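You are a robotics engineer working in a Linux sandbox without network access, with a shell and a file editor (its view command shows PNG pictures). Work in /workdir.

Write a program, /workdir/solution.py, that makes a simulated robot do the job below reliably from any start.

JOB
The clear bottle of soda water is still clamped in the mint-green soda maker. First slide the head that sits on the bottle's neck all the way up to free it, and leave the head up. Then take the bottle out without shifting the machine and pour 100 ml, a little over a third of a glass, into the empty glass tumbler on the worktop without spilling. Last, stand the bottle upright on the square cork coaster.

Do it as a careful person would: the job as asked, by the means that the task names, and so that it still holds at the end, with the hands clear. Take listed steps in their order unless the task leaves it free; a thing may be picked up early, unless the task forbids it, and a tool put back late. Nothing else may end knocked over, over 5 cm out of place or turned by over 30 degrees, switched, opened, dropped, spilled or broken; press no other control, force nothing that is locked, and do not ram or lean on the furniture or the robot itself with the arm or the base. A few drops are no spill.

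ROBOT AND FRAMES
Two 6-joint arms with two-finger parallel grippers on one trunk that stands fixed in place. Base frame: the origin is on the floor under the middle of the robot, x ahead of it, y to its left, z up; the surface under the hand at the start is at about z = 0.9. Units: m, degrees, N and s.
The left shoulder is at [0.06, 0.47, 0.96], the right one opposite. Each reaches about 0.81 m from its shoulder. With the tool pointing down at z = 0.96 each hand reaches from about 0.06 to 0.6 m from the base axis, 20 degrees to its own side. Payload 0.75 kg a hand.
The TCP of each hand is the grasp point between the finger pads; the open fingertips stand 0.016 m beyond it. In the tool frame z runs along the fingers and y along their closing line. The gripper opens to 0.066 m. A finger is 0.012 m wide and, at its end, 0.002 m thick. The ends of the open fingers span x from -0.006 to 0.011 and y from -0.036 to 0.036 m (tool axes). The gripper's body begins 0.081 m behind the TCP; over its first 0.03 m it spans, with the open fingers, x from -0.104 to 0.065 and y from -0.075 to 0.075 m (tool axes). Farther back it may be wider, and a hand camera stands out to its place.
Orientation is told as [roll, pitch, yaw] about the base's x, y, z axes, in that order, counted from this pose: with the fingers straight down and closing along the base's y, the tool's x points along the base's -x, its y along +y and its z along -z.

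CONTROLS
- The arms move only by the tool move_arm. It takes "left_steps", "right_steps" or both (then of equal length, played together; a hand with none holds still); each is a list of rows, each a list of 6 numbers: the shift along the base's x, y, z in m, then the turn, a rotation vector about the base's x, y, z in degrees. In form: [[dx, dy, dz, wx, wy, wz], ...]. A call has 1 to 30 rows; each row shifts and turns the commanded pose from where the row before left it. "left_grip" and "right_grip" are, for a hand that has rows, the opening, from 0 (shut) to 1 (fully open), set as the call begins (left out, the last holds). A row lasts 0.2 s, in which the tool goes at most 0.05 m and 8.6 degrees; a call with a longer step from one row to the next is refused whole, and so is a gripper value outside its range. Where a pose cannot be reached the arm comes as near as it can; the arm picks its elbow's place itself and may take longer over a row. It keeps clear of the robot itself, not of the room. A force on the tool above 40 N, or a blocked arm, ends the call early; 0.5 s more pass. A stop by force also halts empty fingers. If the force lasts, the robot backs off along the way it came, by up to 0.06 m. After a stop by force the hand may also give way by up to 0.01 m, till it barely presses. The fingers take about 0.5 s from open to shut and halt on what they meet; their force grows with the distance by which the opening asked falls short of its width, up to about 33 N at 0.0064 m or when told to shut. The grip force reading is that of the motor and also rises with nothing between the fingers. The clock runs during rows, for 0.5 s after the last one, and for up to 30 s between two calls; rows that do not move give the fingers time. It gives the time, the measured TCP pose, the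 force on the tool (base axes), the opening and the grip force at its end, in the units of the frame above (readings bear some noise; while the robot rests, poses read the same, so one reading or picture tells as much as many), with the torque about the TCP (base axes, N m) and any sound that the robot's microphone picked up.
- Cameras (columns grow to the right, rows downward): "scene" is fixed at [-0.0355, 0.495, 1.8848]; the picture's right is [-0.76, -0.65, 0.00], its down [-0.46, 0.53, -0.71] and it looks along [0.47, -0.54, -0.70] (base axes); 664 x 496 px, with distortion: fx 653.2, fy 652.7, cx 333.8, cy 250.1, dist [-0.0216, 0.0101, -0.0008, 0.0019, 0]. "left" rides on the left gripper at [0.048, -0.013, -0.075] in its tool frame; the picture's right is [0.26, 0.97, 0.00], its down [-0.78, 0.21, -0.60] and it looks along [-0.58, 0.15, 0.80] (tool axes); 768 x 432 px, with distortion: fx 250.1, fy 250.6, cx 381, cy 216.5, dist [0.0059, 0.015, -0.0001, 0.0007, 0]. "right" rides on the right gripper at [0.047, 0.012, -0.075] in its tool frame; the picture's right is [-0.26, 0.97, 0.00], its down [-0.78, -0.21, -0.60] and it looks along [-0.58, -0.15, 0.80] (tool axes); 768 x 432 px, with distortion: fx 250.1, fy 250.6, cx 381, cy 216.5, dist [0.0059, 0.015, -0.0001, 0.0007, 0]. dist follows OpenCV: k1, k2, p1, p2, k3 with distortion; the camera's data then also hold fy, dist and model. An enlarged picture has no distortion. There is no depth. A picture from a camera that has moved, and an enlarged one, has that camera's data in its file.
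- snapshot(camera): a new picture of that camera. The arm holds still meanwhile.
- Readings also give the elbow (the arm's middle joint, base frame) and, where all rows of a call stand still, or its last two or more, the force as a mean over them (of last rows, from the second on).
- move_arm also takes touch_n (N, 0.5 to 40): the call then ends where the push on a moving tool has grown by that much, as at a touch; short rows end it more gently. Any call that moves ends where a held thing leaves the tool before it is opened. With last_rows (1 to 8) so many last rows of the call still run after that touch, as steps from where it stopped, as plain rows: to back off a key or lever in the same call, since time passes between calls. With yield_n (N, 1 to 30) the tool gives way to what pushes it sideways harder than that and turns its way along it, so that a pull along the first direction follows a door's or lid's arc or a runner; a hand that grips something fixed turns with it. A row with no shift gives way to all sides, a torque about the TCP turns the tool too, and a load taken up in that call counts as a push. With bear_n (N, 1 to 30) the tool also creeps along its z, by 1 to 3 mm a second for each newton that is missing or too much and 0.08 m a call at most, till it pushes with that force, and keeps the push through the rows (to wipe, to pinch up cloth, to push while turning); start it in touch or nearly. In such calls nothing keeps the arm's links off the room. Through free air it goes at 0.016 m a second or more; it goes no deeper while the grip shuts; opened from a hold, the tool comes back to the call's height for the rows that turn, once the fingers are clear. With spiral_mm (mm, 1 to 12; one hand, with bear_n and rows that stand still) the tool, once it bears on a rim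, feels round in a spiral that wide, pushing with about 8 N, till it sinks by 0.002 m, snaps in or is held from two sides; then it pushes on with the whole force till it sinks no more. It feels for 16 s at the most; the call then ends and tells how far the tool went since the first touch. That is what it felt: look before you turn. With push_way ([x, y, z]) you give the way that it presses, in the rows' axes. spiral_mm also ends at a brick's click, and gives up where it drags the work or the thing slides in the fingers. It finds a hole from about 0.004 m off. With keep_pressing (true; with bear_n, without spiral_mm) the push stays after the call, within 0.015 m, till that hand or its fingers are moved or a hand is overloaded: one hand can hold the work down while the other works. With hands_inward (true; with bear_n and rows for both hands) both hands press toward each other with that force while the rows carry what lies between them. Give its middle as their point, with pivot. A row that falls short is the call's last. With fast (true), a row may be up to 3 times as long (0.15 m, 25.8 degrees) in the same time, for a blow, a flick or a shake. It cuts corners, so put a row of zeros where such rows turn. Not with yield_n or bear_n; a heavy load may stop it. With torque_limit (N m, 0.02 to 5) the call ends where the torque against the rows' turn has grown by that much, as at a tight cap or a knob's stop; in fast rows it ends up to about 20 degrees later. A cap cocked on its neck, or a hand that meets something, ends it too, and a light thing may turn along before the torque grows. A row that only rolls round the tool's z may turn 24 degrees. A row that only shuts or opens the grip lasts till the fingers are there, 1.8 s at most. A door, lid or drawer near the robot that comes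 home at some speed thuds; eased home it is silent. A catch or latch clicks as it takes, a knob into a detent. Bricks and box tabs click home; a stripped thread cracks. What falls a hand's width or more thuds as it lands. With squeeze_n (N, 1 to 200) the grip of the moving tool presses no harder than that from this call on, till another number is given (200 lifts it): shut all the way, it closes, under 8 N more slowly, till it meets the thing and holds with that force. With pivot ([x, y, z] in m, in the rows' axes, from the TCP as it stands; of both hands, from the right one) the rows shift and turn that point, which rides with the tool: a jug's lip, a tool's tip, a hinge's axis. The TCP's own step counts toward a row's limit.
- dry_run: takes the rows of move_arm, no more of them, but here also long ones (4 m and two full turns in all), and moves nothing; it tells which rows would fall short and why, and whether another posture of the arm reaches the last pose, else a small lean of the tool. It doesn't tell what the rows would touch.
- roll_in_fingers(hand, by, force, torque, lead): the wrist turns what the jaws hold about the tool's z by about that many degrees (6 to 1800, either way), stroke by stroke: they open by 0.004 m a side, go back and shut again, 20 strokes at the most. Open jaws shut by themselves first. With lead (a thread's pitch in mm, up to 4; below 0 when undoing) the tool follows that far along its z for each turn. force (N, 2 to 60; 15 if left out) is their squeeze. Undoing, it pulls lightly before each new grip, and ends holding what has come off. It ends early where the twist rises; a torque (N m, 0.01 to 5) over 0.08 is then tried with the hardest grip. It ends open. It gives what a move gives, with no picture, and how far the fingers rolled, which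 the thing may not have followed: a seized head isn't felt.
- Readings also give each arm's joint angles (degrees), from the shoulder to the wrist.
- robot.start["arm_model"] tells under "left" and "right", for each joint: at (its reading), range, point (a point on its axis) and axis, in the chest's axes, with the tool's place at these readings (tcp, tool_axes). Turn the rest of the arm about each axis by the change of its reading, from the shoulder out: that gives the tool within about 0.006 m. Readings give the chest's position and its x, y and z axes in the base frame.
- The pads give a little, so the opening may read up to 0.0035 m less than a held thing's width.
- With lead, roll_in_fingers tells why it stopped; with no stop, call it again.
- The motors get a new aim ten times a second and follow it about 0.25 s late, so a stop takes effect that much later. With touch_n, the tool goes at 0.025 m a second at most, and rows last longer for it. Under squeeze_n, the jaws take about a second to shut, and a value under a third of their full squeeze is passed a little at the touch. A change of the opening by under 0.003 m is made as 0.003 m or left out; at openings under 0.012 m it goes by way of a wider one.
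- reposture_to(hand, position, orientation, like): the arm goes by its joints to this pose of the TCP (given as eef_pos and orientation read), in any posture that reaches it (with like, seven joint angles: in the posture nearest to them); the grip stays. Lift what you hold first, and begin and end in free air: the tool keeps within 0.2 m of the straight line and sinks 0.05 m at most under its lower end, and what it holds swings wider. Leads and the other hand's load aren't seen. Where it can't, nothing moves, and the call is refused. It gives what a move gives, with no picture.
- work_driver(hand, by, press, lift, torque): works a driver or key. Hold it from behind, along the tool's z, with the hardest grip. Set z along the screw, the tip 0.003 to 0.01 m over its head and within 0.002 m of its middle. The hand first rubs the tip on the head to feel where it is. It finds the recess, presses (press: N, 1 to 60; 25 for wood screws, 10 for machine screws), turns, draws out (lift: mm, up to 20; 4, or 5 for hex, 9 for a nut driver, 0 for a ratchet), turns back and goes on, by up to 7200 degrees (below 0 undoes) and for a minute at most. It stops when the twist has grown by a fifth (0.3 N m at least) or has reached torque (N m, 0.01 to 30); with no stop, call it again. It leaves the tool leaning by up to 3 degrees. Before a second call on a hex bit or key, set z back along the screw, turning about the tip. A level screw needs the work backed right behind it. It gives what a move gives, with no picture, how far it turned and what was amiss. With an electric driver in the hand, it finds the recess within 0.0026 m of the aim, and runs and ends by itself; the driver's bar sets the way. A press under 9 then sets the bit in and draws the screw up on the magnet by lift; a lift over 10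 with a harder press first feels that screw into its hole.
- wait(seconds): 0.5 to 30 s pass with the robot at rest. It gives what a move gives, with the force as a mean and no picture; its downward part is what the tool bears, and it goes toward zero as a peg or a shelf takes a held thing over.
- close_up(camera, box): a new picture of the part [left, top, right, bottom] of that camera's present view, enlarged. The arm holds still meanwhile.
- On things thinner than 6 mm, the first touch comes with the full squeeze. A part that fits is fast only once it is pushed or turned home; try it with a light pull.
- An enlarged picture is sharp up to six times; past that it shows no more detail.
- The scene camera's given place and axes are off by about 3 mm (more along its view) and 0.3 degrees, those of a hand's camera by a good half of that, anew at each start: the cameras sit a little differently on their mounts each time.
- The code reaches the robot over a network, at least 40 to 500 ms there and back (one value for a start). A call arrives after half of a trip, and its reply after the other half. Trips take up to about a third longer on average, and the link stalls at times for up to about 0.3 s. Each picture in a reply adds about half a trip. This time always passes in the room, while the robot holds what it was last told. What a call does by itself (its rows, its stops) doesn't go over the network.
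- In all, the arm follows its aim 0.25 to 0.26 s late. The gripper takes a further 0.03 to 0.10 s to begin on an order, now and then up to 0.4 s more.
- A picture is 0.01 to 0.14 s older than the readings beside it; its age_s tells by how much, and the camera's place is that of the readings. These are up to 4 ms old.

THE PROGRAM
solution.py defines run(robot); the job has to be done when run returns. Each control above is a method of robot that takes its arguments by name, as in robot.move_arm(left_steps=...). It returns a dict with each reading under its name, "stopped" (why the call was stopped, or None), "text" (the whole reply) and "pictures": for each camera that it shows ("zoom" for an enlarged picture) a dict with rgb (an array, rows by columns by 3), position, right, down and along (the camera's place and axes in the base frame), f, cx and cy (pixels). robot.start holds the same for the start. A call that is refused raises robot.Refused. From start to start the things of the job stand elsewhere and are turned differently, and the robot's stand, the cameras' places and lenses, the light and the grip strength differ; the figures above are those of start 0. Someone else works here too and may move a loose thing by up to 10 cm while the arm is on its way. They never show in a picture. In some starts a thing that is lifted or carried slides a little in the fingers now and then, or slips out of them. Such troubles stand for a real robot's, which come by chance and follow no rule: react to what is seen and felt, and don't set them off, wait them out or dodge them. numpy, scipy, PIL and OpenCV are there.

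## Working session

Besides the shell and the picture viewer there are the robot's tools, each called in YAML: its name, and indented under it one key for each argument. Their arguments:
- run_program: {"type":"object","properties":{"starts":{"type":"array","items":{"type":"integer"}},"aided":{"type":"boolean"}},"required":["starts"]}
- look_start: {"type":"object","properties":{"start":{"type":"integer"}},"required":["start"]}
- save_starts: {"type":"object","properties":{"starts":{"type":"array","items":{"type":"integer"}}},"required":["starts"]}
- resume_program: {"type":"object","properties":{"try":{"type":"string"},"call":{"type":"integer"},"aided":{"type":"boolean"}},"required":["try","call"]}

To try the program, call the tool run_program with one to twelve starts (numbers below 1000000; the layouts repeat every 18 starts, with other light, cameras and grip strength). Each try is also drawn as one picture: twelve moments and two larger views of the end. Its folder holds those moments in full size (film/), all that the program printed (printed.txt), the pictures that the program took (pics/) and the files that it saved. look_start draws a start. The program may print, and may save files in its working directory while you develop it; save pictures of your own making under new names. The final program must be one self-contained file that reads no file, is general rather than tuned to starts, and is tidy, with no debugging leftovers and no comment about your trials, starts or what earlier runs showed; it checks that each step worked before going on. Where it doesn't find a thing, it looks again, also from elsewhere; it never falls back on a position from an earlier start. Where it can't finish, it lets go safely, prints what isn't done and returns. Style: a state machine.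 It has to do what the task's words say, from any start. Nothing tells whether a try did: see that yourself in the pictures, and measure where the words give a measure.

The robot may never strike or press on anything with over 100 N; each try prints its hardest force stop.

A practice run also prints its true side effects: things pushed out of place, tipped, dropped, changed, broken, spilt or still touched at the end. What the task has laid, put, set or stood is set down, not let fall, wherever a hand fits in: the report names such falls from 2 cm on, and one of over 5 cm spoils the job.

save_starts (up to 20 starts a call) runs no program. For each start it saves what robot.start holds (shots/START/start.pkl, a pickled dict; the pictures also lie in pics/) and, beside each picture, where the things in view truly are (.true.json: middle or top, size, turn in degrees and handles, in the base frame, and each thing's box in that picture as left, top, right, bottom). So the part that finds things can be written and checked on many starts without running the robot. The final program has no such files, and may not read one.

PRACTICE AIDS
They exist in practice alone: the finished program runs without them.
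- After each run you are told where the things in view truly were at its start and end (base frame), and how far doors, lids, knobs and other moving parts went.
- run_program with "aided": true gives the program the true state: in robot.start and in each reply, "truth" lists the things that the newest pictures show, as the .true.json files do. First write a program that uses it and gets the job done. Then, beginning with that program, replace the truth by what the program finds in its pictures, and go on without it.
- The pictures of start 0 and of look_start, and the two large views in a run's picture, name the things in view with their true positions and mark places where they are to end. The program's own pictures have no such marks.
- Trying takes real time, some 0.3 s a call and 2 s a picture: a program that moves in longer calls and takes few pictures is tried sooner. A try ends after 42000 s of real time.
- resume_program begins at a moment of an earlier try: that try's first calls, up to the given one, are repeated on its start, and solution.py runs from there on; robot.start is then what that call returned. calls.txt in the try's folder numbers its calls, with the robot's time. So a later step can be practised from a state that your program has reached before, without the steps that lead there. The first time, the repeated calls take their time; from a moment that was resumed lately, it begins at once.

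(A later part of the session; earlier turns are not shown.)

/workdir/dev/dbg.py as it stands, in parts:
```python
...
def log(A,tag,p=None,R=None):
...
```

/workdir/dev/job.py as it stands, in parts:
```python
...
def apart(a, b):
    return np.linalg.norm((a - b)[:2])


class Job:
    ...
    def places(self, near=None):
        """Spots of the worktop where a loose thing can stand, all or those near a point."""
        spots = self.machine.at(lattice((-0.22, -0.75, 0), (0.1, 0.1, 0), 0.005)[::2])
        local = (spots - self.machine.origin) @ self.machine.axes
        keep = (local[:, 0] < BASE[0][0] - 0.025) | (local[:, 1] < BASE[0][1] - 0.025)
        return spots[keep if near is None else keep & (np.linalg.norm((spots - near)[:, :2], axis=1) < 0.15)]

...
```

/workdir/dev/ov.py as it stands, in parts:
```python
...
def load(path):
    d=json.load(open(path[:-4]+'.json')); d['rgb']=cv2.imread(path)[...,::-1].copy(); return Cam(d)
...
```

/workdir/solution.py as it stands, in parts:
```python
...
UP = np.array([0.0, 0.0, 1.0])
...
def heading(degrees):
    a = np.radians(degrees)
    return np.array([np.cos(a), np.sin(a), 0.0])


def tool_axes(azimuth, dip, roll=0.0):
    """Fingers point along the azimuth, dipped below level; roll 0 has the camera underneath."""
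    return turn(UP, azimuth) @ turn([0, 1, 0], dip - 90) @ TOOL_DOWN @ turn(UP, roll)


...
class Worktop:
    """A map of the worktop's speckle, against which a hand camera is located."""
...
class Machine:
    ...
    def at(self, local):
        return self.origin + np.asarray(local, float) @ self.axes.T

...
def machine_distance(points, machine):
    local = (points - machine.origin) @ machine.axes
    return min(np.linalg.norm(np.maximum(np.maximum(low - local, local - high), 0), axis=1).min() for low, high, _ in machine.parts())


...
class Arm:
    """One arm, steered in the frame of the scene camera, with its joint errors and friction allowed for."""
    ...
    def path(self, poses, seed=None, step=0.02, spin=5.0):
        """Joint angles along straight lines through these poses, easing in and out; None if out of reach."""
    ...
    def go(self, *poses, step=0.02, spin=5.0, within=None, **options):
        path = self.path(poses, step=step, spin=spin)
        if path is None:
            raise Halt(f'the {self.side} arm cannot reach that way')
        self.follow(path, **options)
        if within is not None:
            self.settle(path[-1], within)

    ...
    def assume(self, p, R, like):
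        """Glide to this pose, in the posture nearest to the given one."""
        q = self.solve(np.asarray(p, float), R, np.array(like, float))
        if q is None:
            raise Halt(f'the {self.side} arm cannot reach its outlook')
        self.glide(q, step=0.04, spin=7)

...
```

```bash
        print('Not done: ' + '; '.join(missing) + '.' if missing else f'Done, with {self.poured:.0f} ml in the tumbler.')
E
cat > dev/main.py <<'E'


def run(robot):
    job, state = Job(robot), 'survey'
    while state is not None:
        try:
            state = getattr(job, state)()
        except (Halt, robot.Refused) as mishap:
            print(f'{state}: {mishap}')
            job.mishaps += 1
            state = None if state == 'give_up' else 'recover' if job.mishaps <= 8 else 'give_up'
    job.report()
E
cat > dev/e6.py <<'E'
RESUME=None
STOP=None
def run(robot):
    job,state=restore(RESUME,robot) if RESUME else (Job(Counted(robot)),'survey')
    while state is not None and state!=STOP:
        keep(job,state)
        try:
            state = getattr(job, state)()
        except (Halt, robot.Refused) as mishap:
            print(f'{state}: {mishap}'); note('!!',state,mishap); log(job.left,'L'); log(job.right,'R')
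            job.mishaps += 1
            state = None if state == 'give_up' else 'recover' if job.mishaps <= 8 else 'give_up'
    keep(job,'end'); job.report()
E
python - <<'E'
s=open('/workdir/dev/shape.py').read()
s=s.replace('''def cylinder_distance(points, foot, radius, height):''','''def hand_points(pose, hold=None):
    """Points all over the hand in this pose, and over the bottle that it holds."""
    points = pose[0] + HAND_POINTS @ pose[1].T
    return points if hold is None else np.vstack([points, hold.points(pose)])


def cylinder_distance(points, foot, height, radius):''')
s=s.replace('''    def __init__(self, pose, foot):
        p, R = pose
        self.foot, self.axes = (foot - p) @ R, R.T
        self.slid = 0.0
''','''    def __init__(self, pose, foot, gap):
        p, R = pose
        self.foot, self.axes = (foot - p) @ R, R.T
        self.gap, self.slid = gap, 0.0
''')
s=s.replace("SEAT_HEIGHT = 0.016 ","BOTTLE_WEIGHT = 3.2         # N\nSEAT_HEIGHT = 0.016 ")
open('/workdir/dev/shape.py','w').write(s)
s=open('/workdir/dev/dbg.py').read()
s=s.replace('''pickle.dump((r.n,state,plain(job)),open(f'state_{state}.pkl','wb'))''','''pickle.dump((r.n,state,plain(job)),open(f'state_{r.n}_{state}.pkl','wb'))''')
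s=s.replace('''    def plain(o):
        if isinstance(o,(Job''','''    views=job.views
    if state not in ('raise_head',): job.views=[]
    def plain(o):
        if isinstance(o,(Job''')
s=s.replace("job.holder=holder\n","job.holder=holder; job.views=views\n")
s=s.replace("note('==',state,'call',r.n)","note('==',state,'call',r.n,'wall',round(os.times().elapsed-T0))")
s=s.replace("import pickle\n","import pickle,os\nT0=os.times().elapsed\n")
s=s.replace('''        def g(**kw):
            self.n+=1; return f(**kw)''','''        def g(**kw):
            self.n+=1; r=f(**kw)
            if 'truth' in r: TRUTH.update({t['name']:t for t in r['truth']})
            return r''')
s=s.replace("class Counted:","TRUTH={}\ndef keep_gauge(job,gauge): pickle.dump((job.robot.n,vars(gauge),job.tumbler),open(f'gauge_{job.robot.n}.pkl','wb'))\nclass Counted:")
a=s.index('    for t in A.reply.get'); b=s.index('    note(s)')
s=s[:a]+'''    for t in A.reply.get('truth',[]):
        if t['name']=='soda bottle': s+=f" B={t['centre']} tilt={t['tilt']}"
        if t['name']=='tumbler': s+=f" T={t['centre'][:2]}"
        if t['name']=='soda maker head': s+=f" head={t['now']} {t['centre'][:2]}"
'''+s[b:]
open('/workdir/dev/dbg.py','w').write(s)
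E
cat > dev/build.sh <<'E'
cd /workdir/dev; cat base.py reg.py mach.py shape.py glass.py find.py arm.py dbg.py job.py $1 > ../solution.py
E
sed -i "s/'glass','arm'/'glass','find','arm'/" dev/lib.py; sh dev/build.sh e6.py; python -c "import solution"; cat dev/t5.py
```

```text
import sys; sys.path.insert(0,'/workdir')
from solution import *
import json
class Rb: pass
import solution
solution.note=lambda *a:None
for s in range(18):
    rb=Rb(); rb.start=pickle.load(open(f'/workdir/shots/{s}/start.pkl','rb'))
    T={t['name']:t for t in json.load(open(f'/workdir/shots/{s}/pics/000_scene.true.json'))['things']}
    J=Job(rb); J.machine=Machine(*T['soda bottle']['centre'][:2],0,0.055); J.tumbler=np.r_[T['tumbler']['centre'][:2],.9]; J.coaster=np.r_[T['cork coaster']['centre'][:2],.9]
    J.worktop=Worktop([J.scene]); J.worktop.known[:]=True
    t0=time.time(); foot=J.parking_place(); dt=time.time()-t0
    L,R=J.left,J.right
    neck=J.machine.at([0,0,.1915]); Rl=tool_axes(max(-15,L.bearing(neck)+20),0,180)
    L.q=L.solve(neck+0.02*UP-0.135*Rl[:,2],Rl,np.array([55,-20,140,-120,45,-50.])); h=Hold((neck,Rl),neck-GRIP_HEIGHT*UP)
    cl,pl=J.neck_pose(L,foot); way=J.travel(L,h.pose(foot+0.018*UP,pl[1]),h)
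    out=f'{s} park {foot[:2].round(2)} {dt:.1f}s L {cl:.3f} z={way and max(L.pose(q)[0][2] for q in way):.2f} q={way[-1].round()}'
    L.q=L.solve(np.array([0.30,0.25,1.17]),tool_axes(-20,25,180),way[-1])
    R.q=R.solve(np.array([0.33, -0.33, 1.19]), tool_axes(0, 30, 180), np.array([45, 0, 110, 110, -60, 90.0]))
    if s==0: print(R.q,L.q)
    cr,pr=J.neck_pose(R,foot); way=J.travel(R,pr); R.q=way[-1]; J.hold=Hold(pr,foot); out+=f' R {cr:.3f} {R.q.round()}'
    R.q=R.solve(pr[0]+0.02*UP,pr[1])
    try:
        az=J.pouring_azimuth(); R.q=J.travel(R,J.pouring_pose(az,0),J.hold)[-1]; out+=f' az {az:.0f} {R.solve(*J.pouring_pose(az,45)).round()}'
    except Halt as e: out+=' NOPOUR'
    cc,pc=J.neck_pose(R,J.coaster+.005*UP); way=J.travel(R,J.hold.pose(J.coaster+0.023*UP,pc[1]),J.hold); out+=f' C {cc:.3f} z={way and max(R.pose(q)[0][2] for q in way).round(2)}'
    L.follow=lambda path: setattr(L,'q',path[-1])
    try: J.watch_tumbler(); out+=f' W {L.q.round()}'
    except Halt: out+=' NOWATCH'
    print(out)
```

```bash
cd /workdir; sed -i 's/0.005)\[::2\])/0.005))/' dev/job.py; sh dev/build.sh e6.py
cat > dev/mock.py <<'E'
import sys; sys.path.insert(0,'/workdir')
import solution as S, json, pickle, time
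from solution import *
class Rb:
    Refused=KeyError
LOG=[]
S.note=lambda *a:LOG.append(' '.join(map(str,a))); S.log=lambda *a:None; S.keep_gauge=lambda *a:None
def follow(self,path,free=True,**o):
    self.q=path[-1]; self.minq3=min(getattr(self,'minq3',999),min(q[2] for q in path))
    if 'grip' in o: self.send([],grip=o['grip'])
def send(self,aims,grip=None,**o):
    if grip is not None: self.gap=0.066 if grip else 0.034
def roll(self,d,rate,rest=0): self.q=self.q+[0,0,0,0,0,d]
Arm.follow,Arm.send,Arm.roll=follow,send,roll; Arm.look=lambda s,w:None
S.fit_machine=lambda c,m,**k:(m,np.array([50,50,50]))
class G:
    quality=1
    def __init__(s,c,f): s.foot=f; s.E=0; s.last=0
    def read(s,c,a,b):
        E=max((J.tilt-W['onset'])*20-W['ml'],0); g=E-E/(1+.0125*E*2.3); W['ml']+=g
        return W['ml']+rng.normal()*2.5*min(g/15+.2,1) if W['ml']>4 else None
S.Gauge=G
class M(Job):
    def zoom(s,*a): pass
    def glimpse(s): pass
    def head_lift(s): return 0.055
    def push_head_up(s):
        s.left.go((s.machine.at([-0.1,-0.04,0.3]),tool_axes(-12,5,270))); return 0.055
    def locate(s,name,near,hands=()): return near if name=='bottle' else W[name]
mode=sys.argv[2] if len(sys.argv)>2 else None; bad=0
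for seed in range(int(sys.argv[1])):
    s=seed%18; rng=np.random.default_rng(seed); LOG.clear()
    rb=Rb(); rb.start=pickle.load(open(f'/workdir/shots/{s}/start.pkl','rb'))
    T={t['name']:t for t in json.load(open(f'/workdir/shots/{s}/pics/000_scene.true.json'))['things']}
    J=M(rb); J.machine=Machine(*T['soda bottle']['centre'][:2],0,0.0)
    W=dict(tumbler=np.r_[T['tumbler']['centre'][:2],.9],coaster=np.r_[T['cork coaster']['centre'][:2],.905],onset=rng.uniform(76,89),ml=0)
    J.tumbler,J.coaster=W['tumbler'],W['coaster']
    while mode:
        p=W[mode]+heading(rng.uniform(0,360))*rng.uniform(.06,.1); l=p-J.machine.origin; other=W['coaster' if mode=='tumbler' else 'tumbler']
        if -.18<l[0]<-.02 and apart(p,other)>.1 and machine_distance(p[None]+.01*UP,J.machine)>.045 and l[1]<0: W[mode]=p; break
    J.worktop=Worktop([J.scene]); J.worktop.known[:]=True
    J.left.assume(J.machine.at([-0.17, 0.03, 0.2]), tool_axes(-15, 3, 180), [55, -20, 140, -120, 45, -50])
    state='raise_head'; out=[]; t0=time.time()
    while state:
        try:
            if state=='take_out': J.right.minq3=999
            state=getattr(J,state)()
        except Halt as e:
            out.append(f'{state}: {e}'); J.mishaps+=1; state=None if J.mishaps>1 else 'recover'
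    w=[l for l in LOG if l.startswith('watch')]; tr=[l.split()[1][0]+l.split()[2] for l in LOG if l.startswith('travel') and l.split()[2]!='0']
    bad+=not J.placed
    if not mode or out: print(seed,(W[mode or 'tumbler']-J.machine.origin)[:2].round(2),J.placed,'ml %.0f'%W['ml'],'az',J.azimuth,w and w[0][6:10],'q3 %.0f'%J.right.minq3,tr,set(out) or '','%.0fs'%(time.time()-t0))
print('failed',bad)
E
python dev/mock.py 18
```

```text
0 [-0.04 -0.25] False ml 0 az 0.0 [] q3 52 [] {'raise_head: the left arm cannot reach that way'} 0s
1 [-0.17 -0.15] False ml 0 az 0.0 [] q3 19 [] {'raise_head: the left arm cannot reach that way'} 0s
2 [-0.08 -0.24] False ml 0 az 0.0 [] q3 28 [] {'raise_head: the left arm cannot reach that way'} 0s
3 [-0.07 -0.25] True ml 97 az 0 -35  q3 70 []  2s
4 [-0.04 -0.25] False ml 0 az 0.0 [] q3 52 [] {'raise_head: the left arm cannot reach that way'} 0s
5 [-0.13 -0.15] False ml 0 az 0.0 [] q3 52 [] {'raise_head: the left arm cannot reach that way'} 0s
6 [-0.13 -0.25] True ml 94 az 0 -35  q3 35 ['r0.305']  1s
7 [-0.04 -0.31] True ml 97 az 0 -35  q3 70 []  2s
8 [-0.14 -0.22] False ml 0 az 0.0 [] q3 34 [] {'raise_head: the left arm cannot reach that way'} 0s
9 [-0.14 -0.29] False ml 0 az 0.0 [] q3 52 [] {'raise_head: the left arm cannot reach that way'} 0s
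10 [-0.12 -0.2 ] True ml 93 az 0 -35  q3 26 ['r0.305']  1s
11 [-0.17 -0.2 ] True ml 99 az 0 -35  q3 69 ['l0.305']  1s
12 [-0.05 -0.27] False ml 0 az 0.0 [] q3 52 [] {'raise_head: the left arm cannot reach that way'} 0s
13 [-0.09 -0.28] False ml 0 az 0.0 [] q3 52 [] {'raise_head: the left arm cannot reach that way'} 0s
14 [-0.15 -0.15] True ml 97 az 0 -35  q3 60 ['l0.305']  1s
15 [-0.16 -0.17] False ml 0 az 0.0 [] q3 33 [] {'raise_head: the left arm cannot reach that way'} 0s
16 [-0.12 -0.16] False ml 0 az 0.0 [] q3 33 [] {'raise_head: the left arm cannot reach that way'} 0s
17 [-0.07 -0.23] False ml 0 az 0.0 [] q3 52 [] {'raise_head: the left arm cannot reach that way'} 0s
failed 12
```

```bash
cd /workdir; sed -i 's/s.left.go((s.machine.at(\[-0.1,-0.04,0.3\]),tool_axes(-12,5,270)))/s.left.assume(s.machine.at([-0.107,-0.034,0.27]),tool_axes(-12,-16,270),[52,-12,132,-137,62,-130])/' dev/mock.py; python dev/mock.py 18; python dev/mock.py 90 tumbler;  python dev/mock.py 54 coaster
```

```text
0 [-0.04 -0.25] True ml 97 az 0 -35  q3 66 []  2s
1 [-0.17 -0.15] True ml 101 az 10 -35  q3 61 ['l0.305']  1s
2 [-0.08 -0.24] True ml 96 az 0 -35  q3 64 []  1s
3 [-0.07 -0.25] True ml 97 az 0 -35  q3 70 []  2s
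4 [-0.04 -0.25] True ml 97 az 0 -35  q3 66 []  2s
5 [-0.13 -0.15] True ml 99 az 0 -35  q3 45 ['r0.305']  1s
6 [-0.13 -0.25] True ml 94 az 0 -35  q3 35 ['r0.305']  1s
7 [-0.04 -0.31] True ml 97 az 0 -35  q3 70 []  2s
8 [-0.14 -0.22] True ml 98 az 0 -35  q3 55 ['r0.305']  1s
9 [-0.14 -0.29] True ml 100 az 0 -35  q3 66 ['r0.305']  1s
10 [-0.12 -0.2 ] True ml 93 az 0 -35  q3 26 ['r0.305']  1s
11 [-0.17 -0.2 ] True ml 99 az 0 -35  q3 69 ['l0.305']  1s
12 [-0.05 -0.27] True ml 99 az 0 -35  q3 66 []  2s
13 [-0.09 -0.28] True ml 101 az 0 -35  q3 66 ['r0.305']  1s
14 [-0.15 -0.15] True ml 97 az 0 -35  q3 60 ['l0.305']  1s
15 [-0.16 -0.17] True ml 99 az 0 -35  q3 40 ['r0.305']  1s
16 [-0.12 -0.16] True ml 97 az 0 -35  q3 46 ['r0.305']  1s
17 [-0.07 -0.23] True ml 99 az 0 -35  q3 66 []  1s
failed 0
73 [-0.12 -0.06] False ml 0 az 0.0 [] q3 61 [] {'aim: the right hand cannot bring the bottle over the tumbler'} 2s
86 [-0.11 -0.07] False ml 0 az 0.0 [] q3 60 ['l0.305'] {'aim: the right hand cannot bring the bottle over the tumbler'} 1s
failed 2
failed 0
```

```bash
cd /workdir; sed -i "s/^STOP=.*/STOP='pour'/" dev/e6.py; sh dev/build.sh e6.py
```

```text
(no output)
```

run_program:
  starts: [13,16]
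  aided: true

```text
start 13: the program ran to its end; ended at 178 s after 84 calls; force stops 0; side effects: soda bottle is still touched; picture: runs/025_start13/film.png
truly, at the start (base frame, m): soda maker head middle [0.511, 0.15, 1.139], slid to 0.055 (shut 0.0, open 0.055); soda bottle middle [0.511, 0.165, 1.01], turned 90.0 degrees; tumbler middle [0.419, -0.113, 0.95], turned 48.0 degrees; cork coaster middle [0.427, -0.368, 0.902], turned 101.0 degrees; kitchen scale tare button middle [0.374, 0.255, 0.919], slid to -0.0 (shut 0.0, open 0.002); kitchen scale middle [0.46, 0.31, 0.909], turned -90.0 degrees; stand mixer beater middle [0.55, 0.7, 1.031], turned to 0.0 degrees (shut 0.0, open 180.0); mixer bowl middle [0.55, 0.682, 1.016], turned -90.0 degrees; stand mixer head middle [0.631, 0.7, 1.186], turned to -0.0 degrees (shut 0.0, open 50.0); sandwich press plate middle [0.643, -0.65, 0.993], turned to -0.0 degrees (shut 0.0, open 100.0)
truly, at the end (base frame, m): soda maker head middle [0.511, 0.151, 1.194], slid to 0.0 (shut 0.0, open 0.055); soda bottle middle [0.422, -0.224, 1.013], turned 53.0 degrees; tumbler middle [0.419, -0.113, 0.95], turned 48.0 degrees; cork coaster middle [0.427, -0.368, 0.902], turned 101.0 degrees; slow cooker heat dial middle [0.543, -0.2, 0.952], turned to 210.0 degrees (shut 210.0, open 0.0); slow cooker lid middle [0.673, -0.2, 1.105], turned -90.0 degrees; soda maker middle [0.512, 0.116, 1.065], turned -180.0 degrees; slow cooker middle [0.673, -0.2, 0.99], turned -90.0 degrees; kitchen scale tare button middle [0.374, 0.256, 0.919], slid to -0.0 (shut 0.0, open 0.002); soda gas button middle [0.512, 0.051, 1.234], slid to -0.0 (shut 0.0, open 0.003); napkin drawer middle [0.498, 0.09,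 0.749], slid to 0.0 (shut 0.0, open 0.35); kitchen scale middle [0.46, 0.311, 0.909], turned -90.0 degrees
truly, parts that move: soda maker head slides from 0 (shut) to 55 (open) mm: 55 at the start, -0 to 55 on the way, 0 at the end; kitchen scale tare button slides from 0 (shut) to 2 (open) mm: -0 at the start, -0 to -0 on the way, -0 at the end; stand mixer beater turns from 0 (shut) to 180 (open) degrees: 0 at the start, 0 to 0 on the way, 0 at the end; stand mixer head turns from 0 (shut) to 50 (open) degrees: -0 at the start, -0 to -0 on the way, -0 at the end; sandwich press plate turns from 0 (shut) to 100 (open) degrees: -0 at the start, -0 to -0 on the way, -0 at the end; soda gas button slides from 0 (shut) to 3 (open) mm: -0 at the start, -0 to -0 on the way, -0 at the end; slow cooker heat dial turns from 210 (shut) to 0 (open) degrees: 210 at the start, 210 to 210 on the way, 210 at the end; napkin drawer slides from 0 (shut) to 350 (open) mm: 0 at the start, 0 to 0 on the way, 0 at the end
Not done: the tumbler holds 0 ml instead of 100; the bottle was not seen standing on the coaster.

start 16: the program ran to its end; ended at 202 s after 130 calls; force stops 0; side effects: none; picture: runs/025_start16/film.png
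truly, at the start (base frame, m): soda maker head middle [0.561, 0.15, 1.139], slid to 0.055 (shut 0.0, open 0.055); soda bottle middle [0.561, 0.165, 1.01], turned 90.0 degrees; tumbler middle [0.443, 0.007, 0.95], turned -106.0 degrees; cork coaster middle [0.513, -0.292, 0.902], turned -167.0 degrees; kitchen scale tare button middle [0.424, 0.255, 0.919], slid to -0.0 (shut 0.0, open 0.002); kitchen scale middle [0.51, 0.31, 0.909], turned -90.0 degrees; stand mixer beater middle [0.6, 0.7, 1.031], turned to 0.0 degrees (shut 0.0, open 180.0); mixer bowl middle [0.6, 0.682, 1.016], turned -90.0 degrees; stand mixer head middle [0.681, 0.7, 1.186], turned to -0.0 degrees (shut 0.0, open 50.0)
truly, at the end (base frame, m): soda maker head middle [0.562, 0.15, 1.194], slid to 0.0 (shut 0.0, open 0.055); soda bottle middle [0.416, 0.125, 0.994], turned 88.0 degrees; tumbler middle [0.443, 0.007, 0.95], turned -106.0 degrees; cork coaster middle [0.513, -0.292, 0.902], turned -167.0 degrees; kitchen scale tare button middle [0.424, 0.255, 0.919], slid to -0.0 (shut 0.0, open 0.002); kitchen scale middle [0.51, 0.31, 0.909], turned -90.0 degrees; soda gas button middle [0.562, 0.05, 1.234], slid to -0.0 (shut 0.0, open 0.003); soda maker middle [0.562, 0.115, 1.065], turned -180.0 degrees; slow cooker heat dial middle [0.593, -0.2, 0.952], turned to 210.0 degrees (shut 210.0, open 0.0); slow cooker lid middle [0.723, -0.2, 1.105], turned -90.0 degrees
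truly, parts that move: soda maker head slides from 0 (shut) to 55 (open) mm: 55 at the start, -0 to 55 on the way, 0 at the end; kitchen scale tare button slides from 0 (shut) to 2 (open) mm: -0 at the start, -0 to -0 on the way, -0 at the end; stand mixer beater turns from 0 (shut) to 180 (open) degrees: 0 at the start, 0 to 0 on the way, 0 at the end; stand mixer head turns from 0 (shut) to 50 (open) degrees: -0 at the start, -0 to -0 on the way, -0 at the end; soda gas button slides from 0 (shut) to 3 (open) mm: -0 at the start, -0 to -0 on the way, -0 at the end; slow cooker heat dial turns from 210 (shut) to 0 (open) degrees: 210 at the start, 210 to 210 on the way, 210 at the end; napkin drawer slides from 0 (shut) to 350 (open) mm: 0 at the start, 0 to 0 on the way, 0 at the end
park: the tumbler is not to be seen
park: the tumbler is not to be seen
park: the tumbler is not to be seen
park: the tumbler is not to be seen
park: the tumbler is not to be seen
park: the tumbler is not to be seen
park: the tumbler is not to be seen
park: the tumbler is not to be seen
park: the tumbler is not to be seen
Not done: the tumbler holds 0 ml instead of 100; the bottle was not seen standing on the coaster.
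```

```bash
cd /workdir; cat > dev/lg.sh <<'E'
# lg.sh dir [pattern]: compact log
sed -e 's/np.float64//g; s/np.int64//g; s/  */ /g; s/\[ /[/g; s/ \]/]/g; s/\. / /g; s/\.\]/]/g' $1/log.txt | grep -v "${3:-^$}" | grep "${2:-.}" | sed -e 's/ p=\[[^]]*\]//; s/ T=\[[^]]*\]//' | cut -c1-${W:-190}
E
sh dev/lg.sh runs/025_start13 . '^rise\|^travel'; sh dev/lg.sh runs/025_start16 . '^rise\|^travel' | head -32
```

```text
== survey call 0 wall 0
calibration [-0.4 -1.3 1 2.4 -2.2 3.3] [-1.3 -0.1 0 2.8 -0.8 -0.6] [55, 46, 26] [66, 44]
things [0.5119 0.1692 -0.9245 0] [0.4178 -0.1074 0.9] 0.82 [0.4242 -0.3582 0.905] 2.24
== raise_head call 14 wall 62
Rabove: t=46.0 err=[-0.7 0.6 -1.1] rot=[-0.3 0.4 -0.2] q=[51 20 50 -3 39 167] gap=0.0 F=[-14 -17 -13] head=0.055 [0.511, 0.15] B=[0.511, 0.165, 1.01] tilt=0
Ron: t=48.3 err=[0.4 0.1 -2.4] rot=[-0.1 -0.3 0.1] q=[50 22 51 -3 38 166] gap=0.0 F=[6 8 12] head=0.055 [0.511, 0.15] B=[0.511, 0.165, 1.01] tilt=0
Rpress: t=51.0 err=[0.9 0.3 -3.2] rot=[-0.1 -0 -0] q=[50 22 51 -3 38 166] gap=0.0 F=[-4 -7 5] head=0.055 [0.511, 0.15] B=[0.511, 0.165, 1.01] tilt=0
preload -1.6: t=64.3 q=[52 12 96 -116 46 -154] gap=0.0659 F=[1 -2 -16] head=0.055 [0.511, 0.15] B=[0.511, 0.165, 1.01] tilt=0
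back: t=85.7 q=[62 4 115 -131 68 -138] gap=0.0659 F=[8 -14 -1] head=0.0 [0.511, 0.152] B=[0.511, 0.166, 1.01] tilt=0
Roff: t=90.3 q=[51 20 50 -3 38 166] gap=0.0 F=[3 3 -5] head=0.0 [0.511, 0.152] B=[0.511, 0.166, 1.01] tilt=0
Rback: t=92.6 q=[50 5 65 -3 40 167] gap=0.0 F=[12 16 10] head=0.0 [0.511, 0.152] B=[0.511, 0.166, 1.01] tilt=0
head_lift [0.5205 0.1725 -5.1458 0.0574] [9 134 54] [((-0.0036), (6)), ((0.0363), (15)), ((0.0363), (14)), ((0.0574), (54)), ((0.0572), (52))]
== take_out call 43 wall 179
machine [0.5107 0.1693 -0.0014 0.055] [138 93 0]
at neck: t=118.2 err=[-0.2 -0.7 -3.2] rot=[0.3 0.2 0] q=[46 11 111 -134 46 -43] gap=0.0659 F=[0 2 5] head=0.0 [0.511, 0.152] B=[0.511, 0.166, 1.01] tilt=0
shut: t=120.3 err=[0.2 -0.4 -2.7] rot=[0.2 0.1 -0] q=[45 11 111 -134 46 -43] gap=0.0374 F=[0 -0 5] head=0.0 [0.511, 0.152] B=[0.511, 0.166, 1.011] tilt=0
lift: t=122.7 q=[45 9 109 -131 43 -47] gap=0.0363 F=[0 -0 -13] head=0.0 [0.511, 0.151] B=[0.512, 0.165, 1.033] tilt=2
slide [22.3 -1 -0.1] 0.46 [22.2 -0.4 -0.4] 0.0374 0.0363 0
out: t=127.2 q=[61 -9 132 -119 57 -52] gap=0.0363 F=[9 -12 -6] head=0.0 [0.511, 0.151] B=[0.38, 0.195, 1.032] tilt=2
== park call 58 wall 235
locate tumbler 1 [0.418 -0.1081 0.9] 0.85 [0.2 -0.7 0]
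locate coaster 1 [0.4251 -0.3582 0.905] 0.78 [1 0 0]
park [0.3657 0.0293 0.9]
hover: t=132.3 q=[71 14 107 -119 55 -54] gap=0.0363 F=[-6 16 -4] head=0.0 [0.511, 0.151] B=[0.366, 0.022, 1.012] tilt=1
touch: t=134.4 err=[0.2 0.4 0.1] rot=[0.4 0.1 0.4] q=[71 16 108 -121 56 -51] gap=0.0363 F=[2 -3 6] head=0.0 [0.511, 0.151] B=[0.365, 0.024, 0.995] tilt=1
open: t=137.9 err=[-0.4 0.3 -3] rot=[0.6 -0.2 0.2] q=[71 16 109 -121 57 -50] gap=0.0659 F=[0 -2 4] head=0.0 [0.511, 0.151] B=[0.364, 0.022, 0.994] tilt=0
== pick_up call 66 wall 274
locate bottle 1 [0.3636 0.0261 0.9] 0.93 [-2.1 -3.2 0]
locate tumbler 1 [0.4181 -0.1084 0.9] 0.83 [0.1 -0.3 0]
locate bottle 2 [0.3642 0.0264 0.9] 0.97 [0.6 0.4 0]
at neck: t=161.3 err=[0.4 -0.7 0.4] rot=[0 0 -0.2] q=[73 20 101 60 -51 130] gap=0.0659 F=[2 -0 5] head=0.0 [0.511, 0.151] B=[0.364, 0.022, 0.994] tilt=0
shut: t=163.4 err=[-0.8 0.1 0.3] rot=[-0.2 -0.2 0.1] q=[73 20 101 60 -51 130] gap=0.0346 F=[1 2 5] head=0.0 [0.511, 0.151] B=[0.364, 0.022, 0.995] tilt=0
lift: t=165.7 q=[73 18 99 62 -49 127] gap=0.0346 F=[-1 -1 -13] head=0.0 [0.511, 0.151] B=[0.363, 0.023, 1.016] tilt=1
== aim call 79 wall 326
locate tumbler 1 [0.4184 -0.1081 0.9] 0.72 [0.3 0.4 0]
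azimuths [(0.025, 0), (0.024, 10), (0.024, -10), (0.023, -20), ((0.0137), 20)]
beside: t=172.7 err=[0.9 -4.1 0.4] rot=[0.3 -0.1 -0.4] q=[58 -2 127 67 -63 130] gap=0.0346 F=[2 2 5] head=0.0 [0.511, 0.151] B=[0.422, -0.223, 1.015] tilt=1
watch -35 [85 16 112 -110 54 -53]
locate tumbler 2 [0.4171 -0.1068 0.9] 0.84 [-1.3 1.2 0]
== end call 84 wall 354
== survey call 0 wall 0
calibration [-0.5 0 0.4 0.4 1.2 -0.8] [-1 -0.3 0.3 4.9 -2.6 -1.8] [47, 55, 25] [47, 39]
things [0.5596 0.1682 -0.0917 0] [0.4427 0.0099 0.9] 1.03 [0.5111 -0.284 0.905] 2.56
== raise_head call 14 wall 58
Rabove: t=46.4 err=[0.3 1.3 -7] rot=[-0.6 0.6 0] q=[48 35 26 -5 51 168] gap=0.0 F=[-10 -12 -8] head=0.055 [0.561, 0.15] B=[0.561, 0.165, 1.01] tilt=0
Ron: t=48.3 err=[-1.7 1.3 -4] rot=[-0.7 0.6 0.2] q=[48 37 25 -5 52 168] gap=0.0 F=[-12 -15 -6] head=0.055 [0.561, 0.15] B=[0.561, 0.165, 1.01] tilt=0
Rpress: t=50.9 err=[-0.7 2.7 -4.1] rot=[0.1 0.3 0.2] q=[48 36 26 -5 50 168] gap=0.0 F=[3 5 21] head=0.055 [0.561, 0.15] B=[0.561, 0.165, 1.01] tilt=0
preload -3.9: t=61.0 q=[48 16 90 -115 38 -150] gap=0.0661 F=[-3 2 -17] head=0.055 [0.562, 0.15] B=[0.561, 0.165, 1.011] tilt=0
back: t=78.0 q=[55 7 110 -132 59 -132] gap=0.0661 F=[12 -14 -2] head=0.0 [0.562, 0.15] B=[0.562, 0.165, 1.01] tilt=0
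Roff: t=82.2 q=[48 34 24 -6 51 168] gap=0.0 F=[0 0 -9] head=0.0 [0.562, 0.15] B=[0.562, 0.165, 1.01] tilt=0
Rback: t=84.6 q=[48 14 54 -5 45 167] gap=0.0 F=[16 18 14] head=0.0 [0.562, 0.15] B=[0.562, 0.165, 1.01] tilt=0
head_lift [0.5666 0.1691 -2.7439 0.0554] [1 136 58] [((-0.0127), (3)), ((0.0554), (56)), ((0.0554), (58)), ((0.0554), (57)), ((0.055), (53))]
== take_out call 42 wall 154
machine [0.5597 0.1675 0.2228 0.055] [124 130 14]
at neck: t=108.5 err=[0.2 -0.3 -2.8] rot=[0.4 0.6 -0.3] q=[42 16 103 -131 39 -41] gap=0.0661 F=[9 -9 -6] head=0.0 [0.562, 0.15] B=[0.562, 0.165, 1.01] tilt=0
shut: t=110.5 err=[0.3 0.7 -2.4] rot=[-0.1 0.6 -0.2] q=[41 16 103 -131 39 -41] gap=0.0362 F=[9 -10 -1] head=0.0 [0.562, 0.15] B=[0.561, 0.165, 1.011] tilt=0
lift: t=112.7 q=[41 14 101 -127 37 -45] gap=0.0362 F=[0 -2 -14] head=0.0 [0.562, 0.15] B=[0.564, 0.164, 1.035] tilt=0
out: t=116.0 q=[54 -4 125 -120 50 -47] gap=0.0362 F=[13 -14 -5] head=0.0 [0.562, 0.15] B=[0.432, 0.191, 1.037] tilt=1
== park call 57 wall 203
locate tumbler 1 [0.4418 0.0103 0.9] 0.55 [-0.9 0.4 0]
locate tumbler 3 [0.4418 0.0103 0.9] 0.49 [-0.9 0.4 0]
locate tumbler 4 [0.4408 0.0096 0.9] 0.5 [-1.9 -0.3 0]
!! park the tumbler is not to be seen
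L: t=116.0 q=[54 -4 125 -120 50 -47] gap=0.0362 F=[13 -14 -5] head=0.0 [0.562, 0.15] B=[0.432, 0.191, 1.037] tilt=1
R: t=93.4 q=[55 -34 114 123 -62 64] gap=0.0661 F=[7 8 8] head=0.0 [0.562, 0.15] B=[0.562, 0.165, 1.01] tilt=0
== recover call 62 wall 215
== park call 64 wall 224
locate tumbler 1 [0.4421 0.01 0.9] 0.54 [-0.6 0.1 0]
locate tumbler 3 [0.4417 0.0102 0.9] 0.49 [-0.9 0.3 0]
locate tumbler 4 [0.4411 0.0106 0.9] 0.51 [-1.6 0.7 0]
!! park the tumbler is not to be seen
L: t=122.0 q=[55 -4 125 -120 50 -47] gap=0.0362 F=[9 -11 -7] head=0.0 [0.562, 0.15] B=[0.431, 0.192, 1.036] tilt=1
```

```bash
cd /workdir; wc -l dev/*.py; cat dev/build.sh; cat dev/e6.py; cat dev/main.py
```

```text
   196 dev/arm.py
   119 dev/base.py
    16 dev/c1.py
    25 dev/c2.py
    48 dev/dbg.py
    49 dev/e1.py
    68 dev/e2.py
    18 dev/e3.py
    55 dev/e4.py
    16 dev/e5.py
    13 dev/e6.py
    22 dev/f1.py
    10 dev/f2.py
    73 dev/find.py
    23 dev/fr.py
    20 dev/fr2.py
     8 dev/fr3.py
    23 dev/g1.py
   106 dev/glass.py
   574 dev/job.py
   352 dev/job_old.py
    13 dev/k1.py
    10 dev/k2.py
    26 dev/k3.py
  1138 dev/last_full.py
     4 dev/lib.py
    38 dev/m1.py
   131 dev/mach.py
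    12 dev/main.py
    53 dev/mock.py
    10 dev/mont.py
    11 dev/ov.py
    94 dev/reg.py
    59 dev/shape.py
     8 dev/t1.py
    17 dev/t10.py
     8 dev/t11.py
    19 dev/t12.py
     9 dev/t13.py
    22 dev/t14.py
     7 dev/t15.py
    10 dev/t2.py
    20 dev/t3.py
     8 dev/t4.py
    30 dev/t5.py
    14 dev/t6.py
    14 dev/t7.py
     8 dev/t8.py
    10 dev/t9.py
     9 dev/v1.py
     9 dev/v2.py
    10 dev/v3.py
    11 dev/v4.py
     4 dev/v5.py
  3680 total
cd /workdir/dev; cat base.py reg.py mach.py shape.py glass.py find.py arm.py dbg.py job.py $1 > ../solution.py
RESUME=None
STOP='pour'
def run(robot):
    job,state=restore(RESUME,robot) if RESUME else (Job(Counted(robot)),'survey')
    while state is not None and state!=STOP:
        keep(job,state)
        try:
            state = getattr(job, state)()
        except (Halt, robot.Refused) as mishap:
            print(f'{state}: {mishap}'); note('!!',state,mishap); log(job.left,'L'); log(job.right,'R')
            job.mishaps += 1
            state = None if state == 'give_up' else 'recover' if job.mishaps <= 8 else 'give_up'
    keep(job,'end'); job.report()


def run(robot):
    job, state = Job(robot), 'survey'
    while state is not None:
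        try:
            state = getattr(job, state)()
        except (Halt, robot.Refused) as mishap:
            print(f'{state}: {mishap}')
            job.mishaps += 1
            state = None if state == 'give_up' else 'recover' if job.mishaps <= 8 else 'give_up'
    job.report()
```

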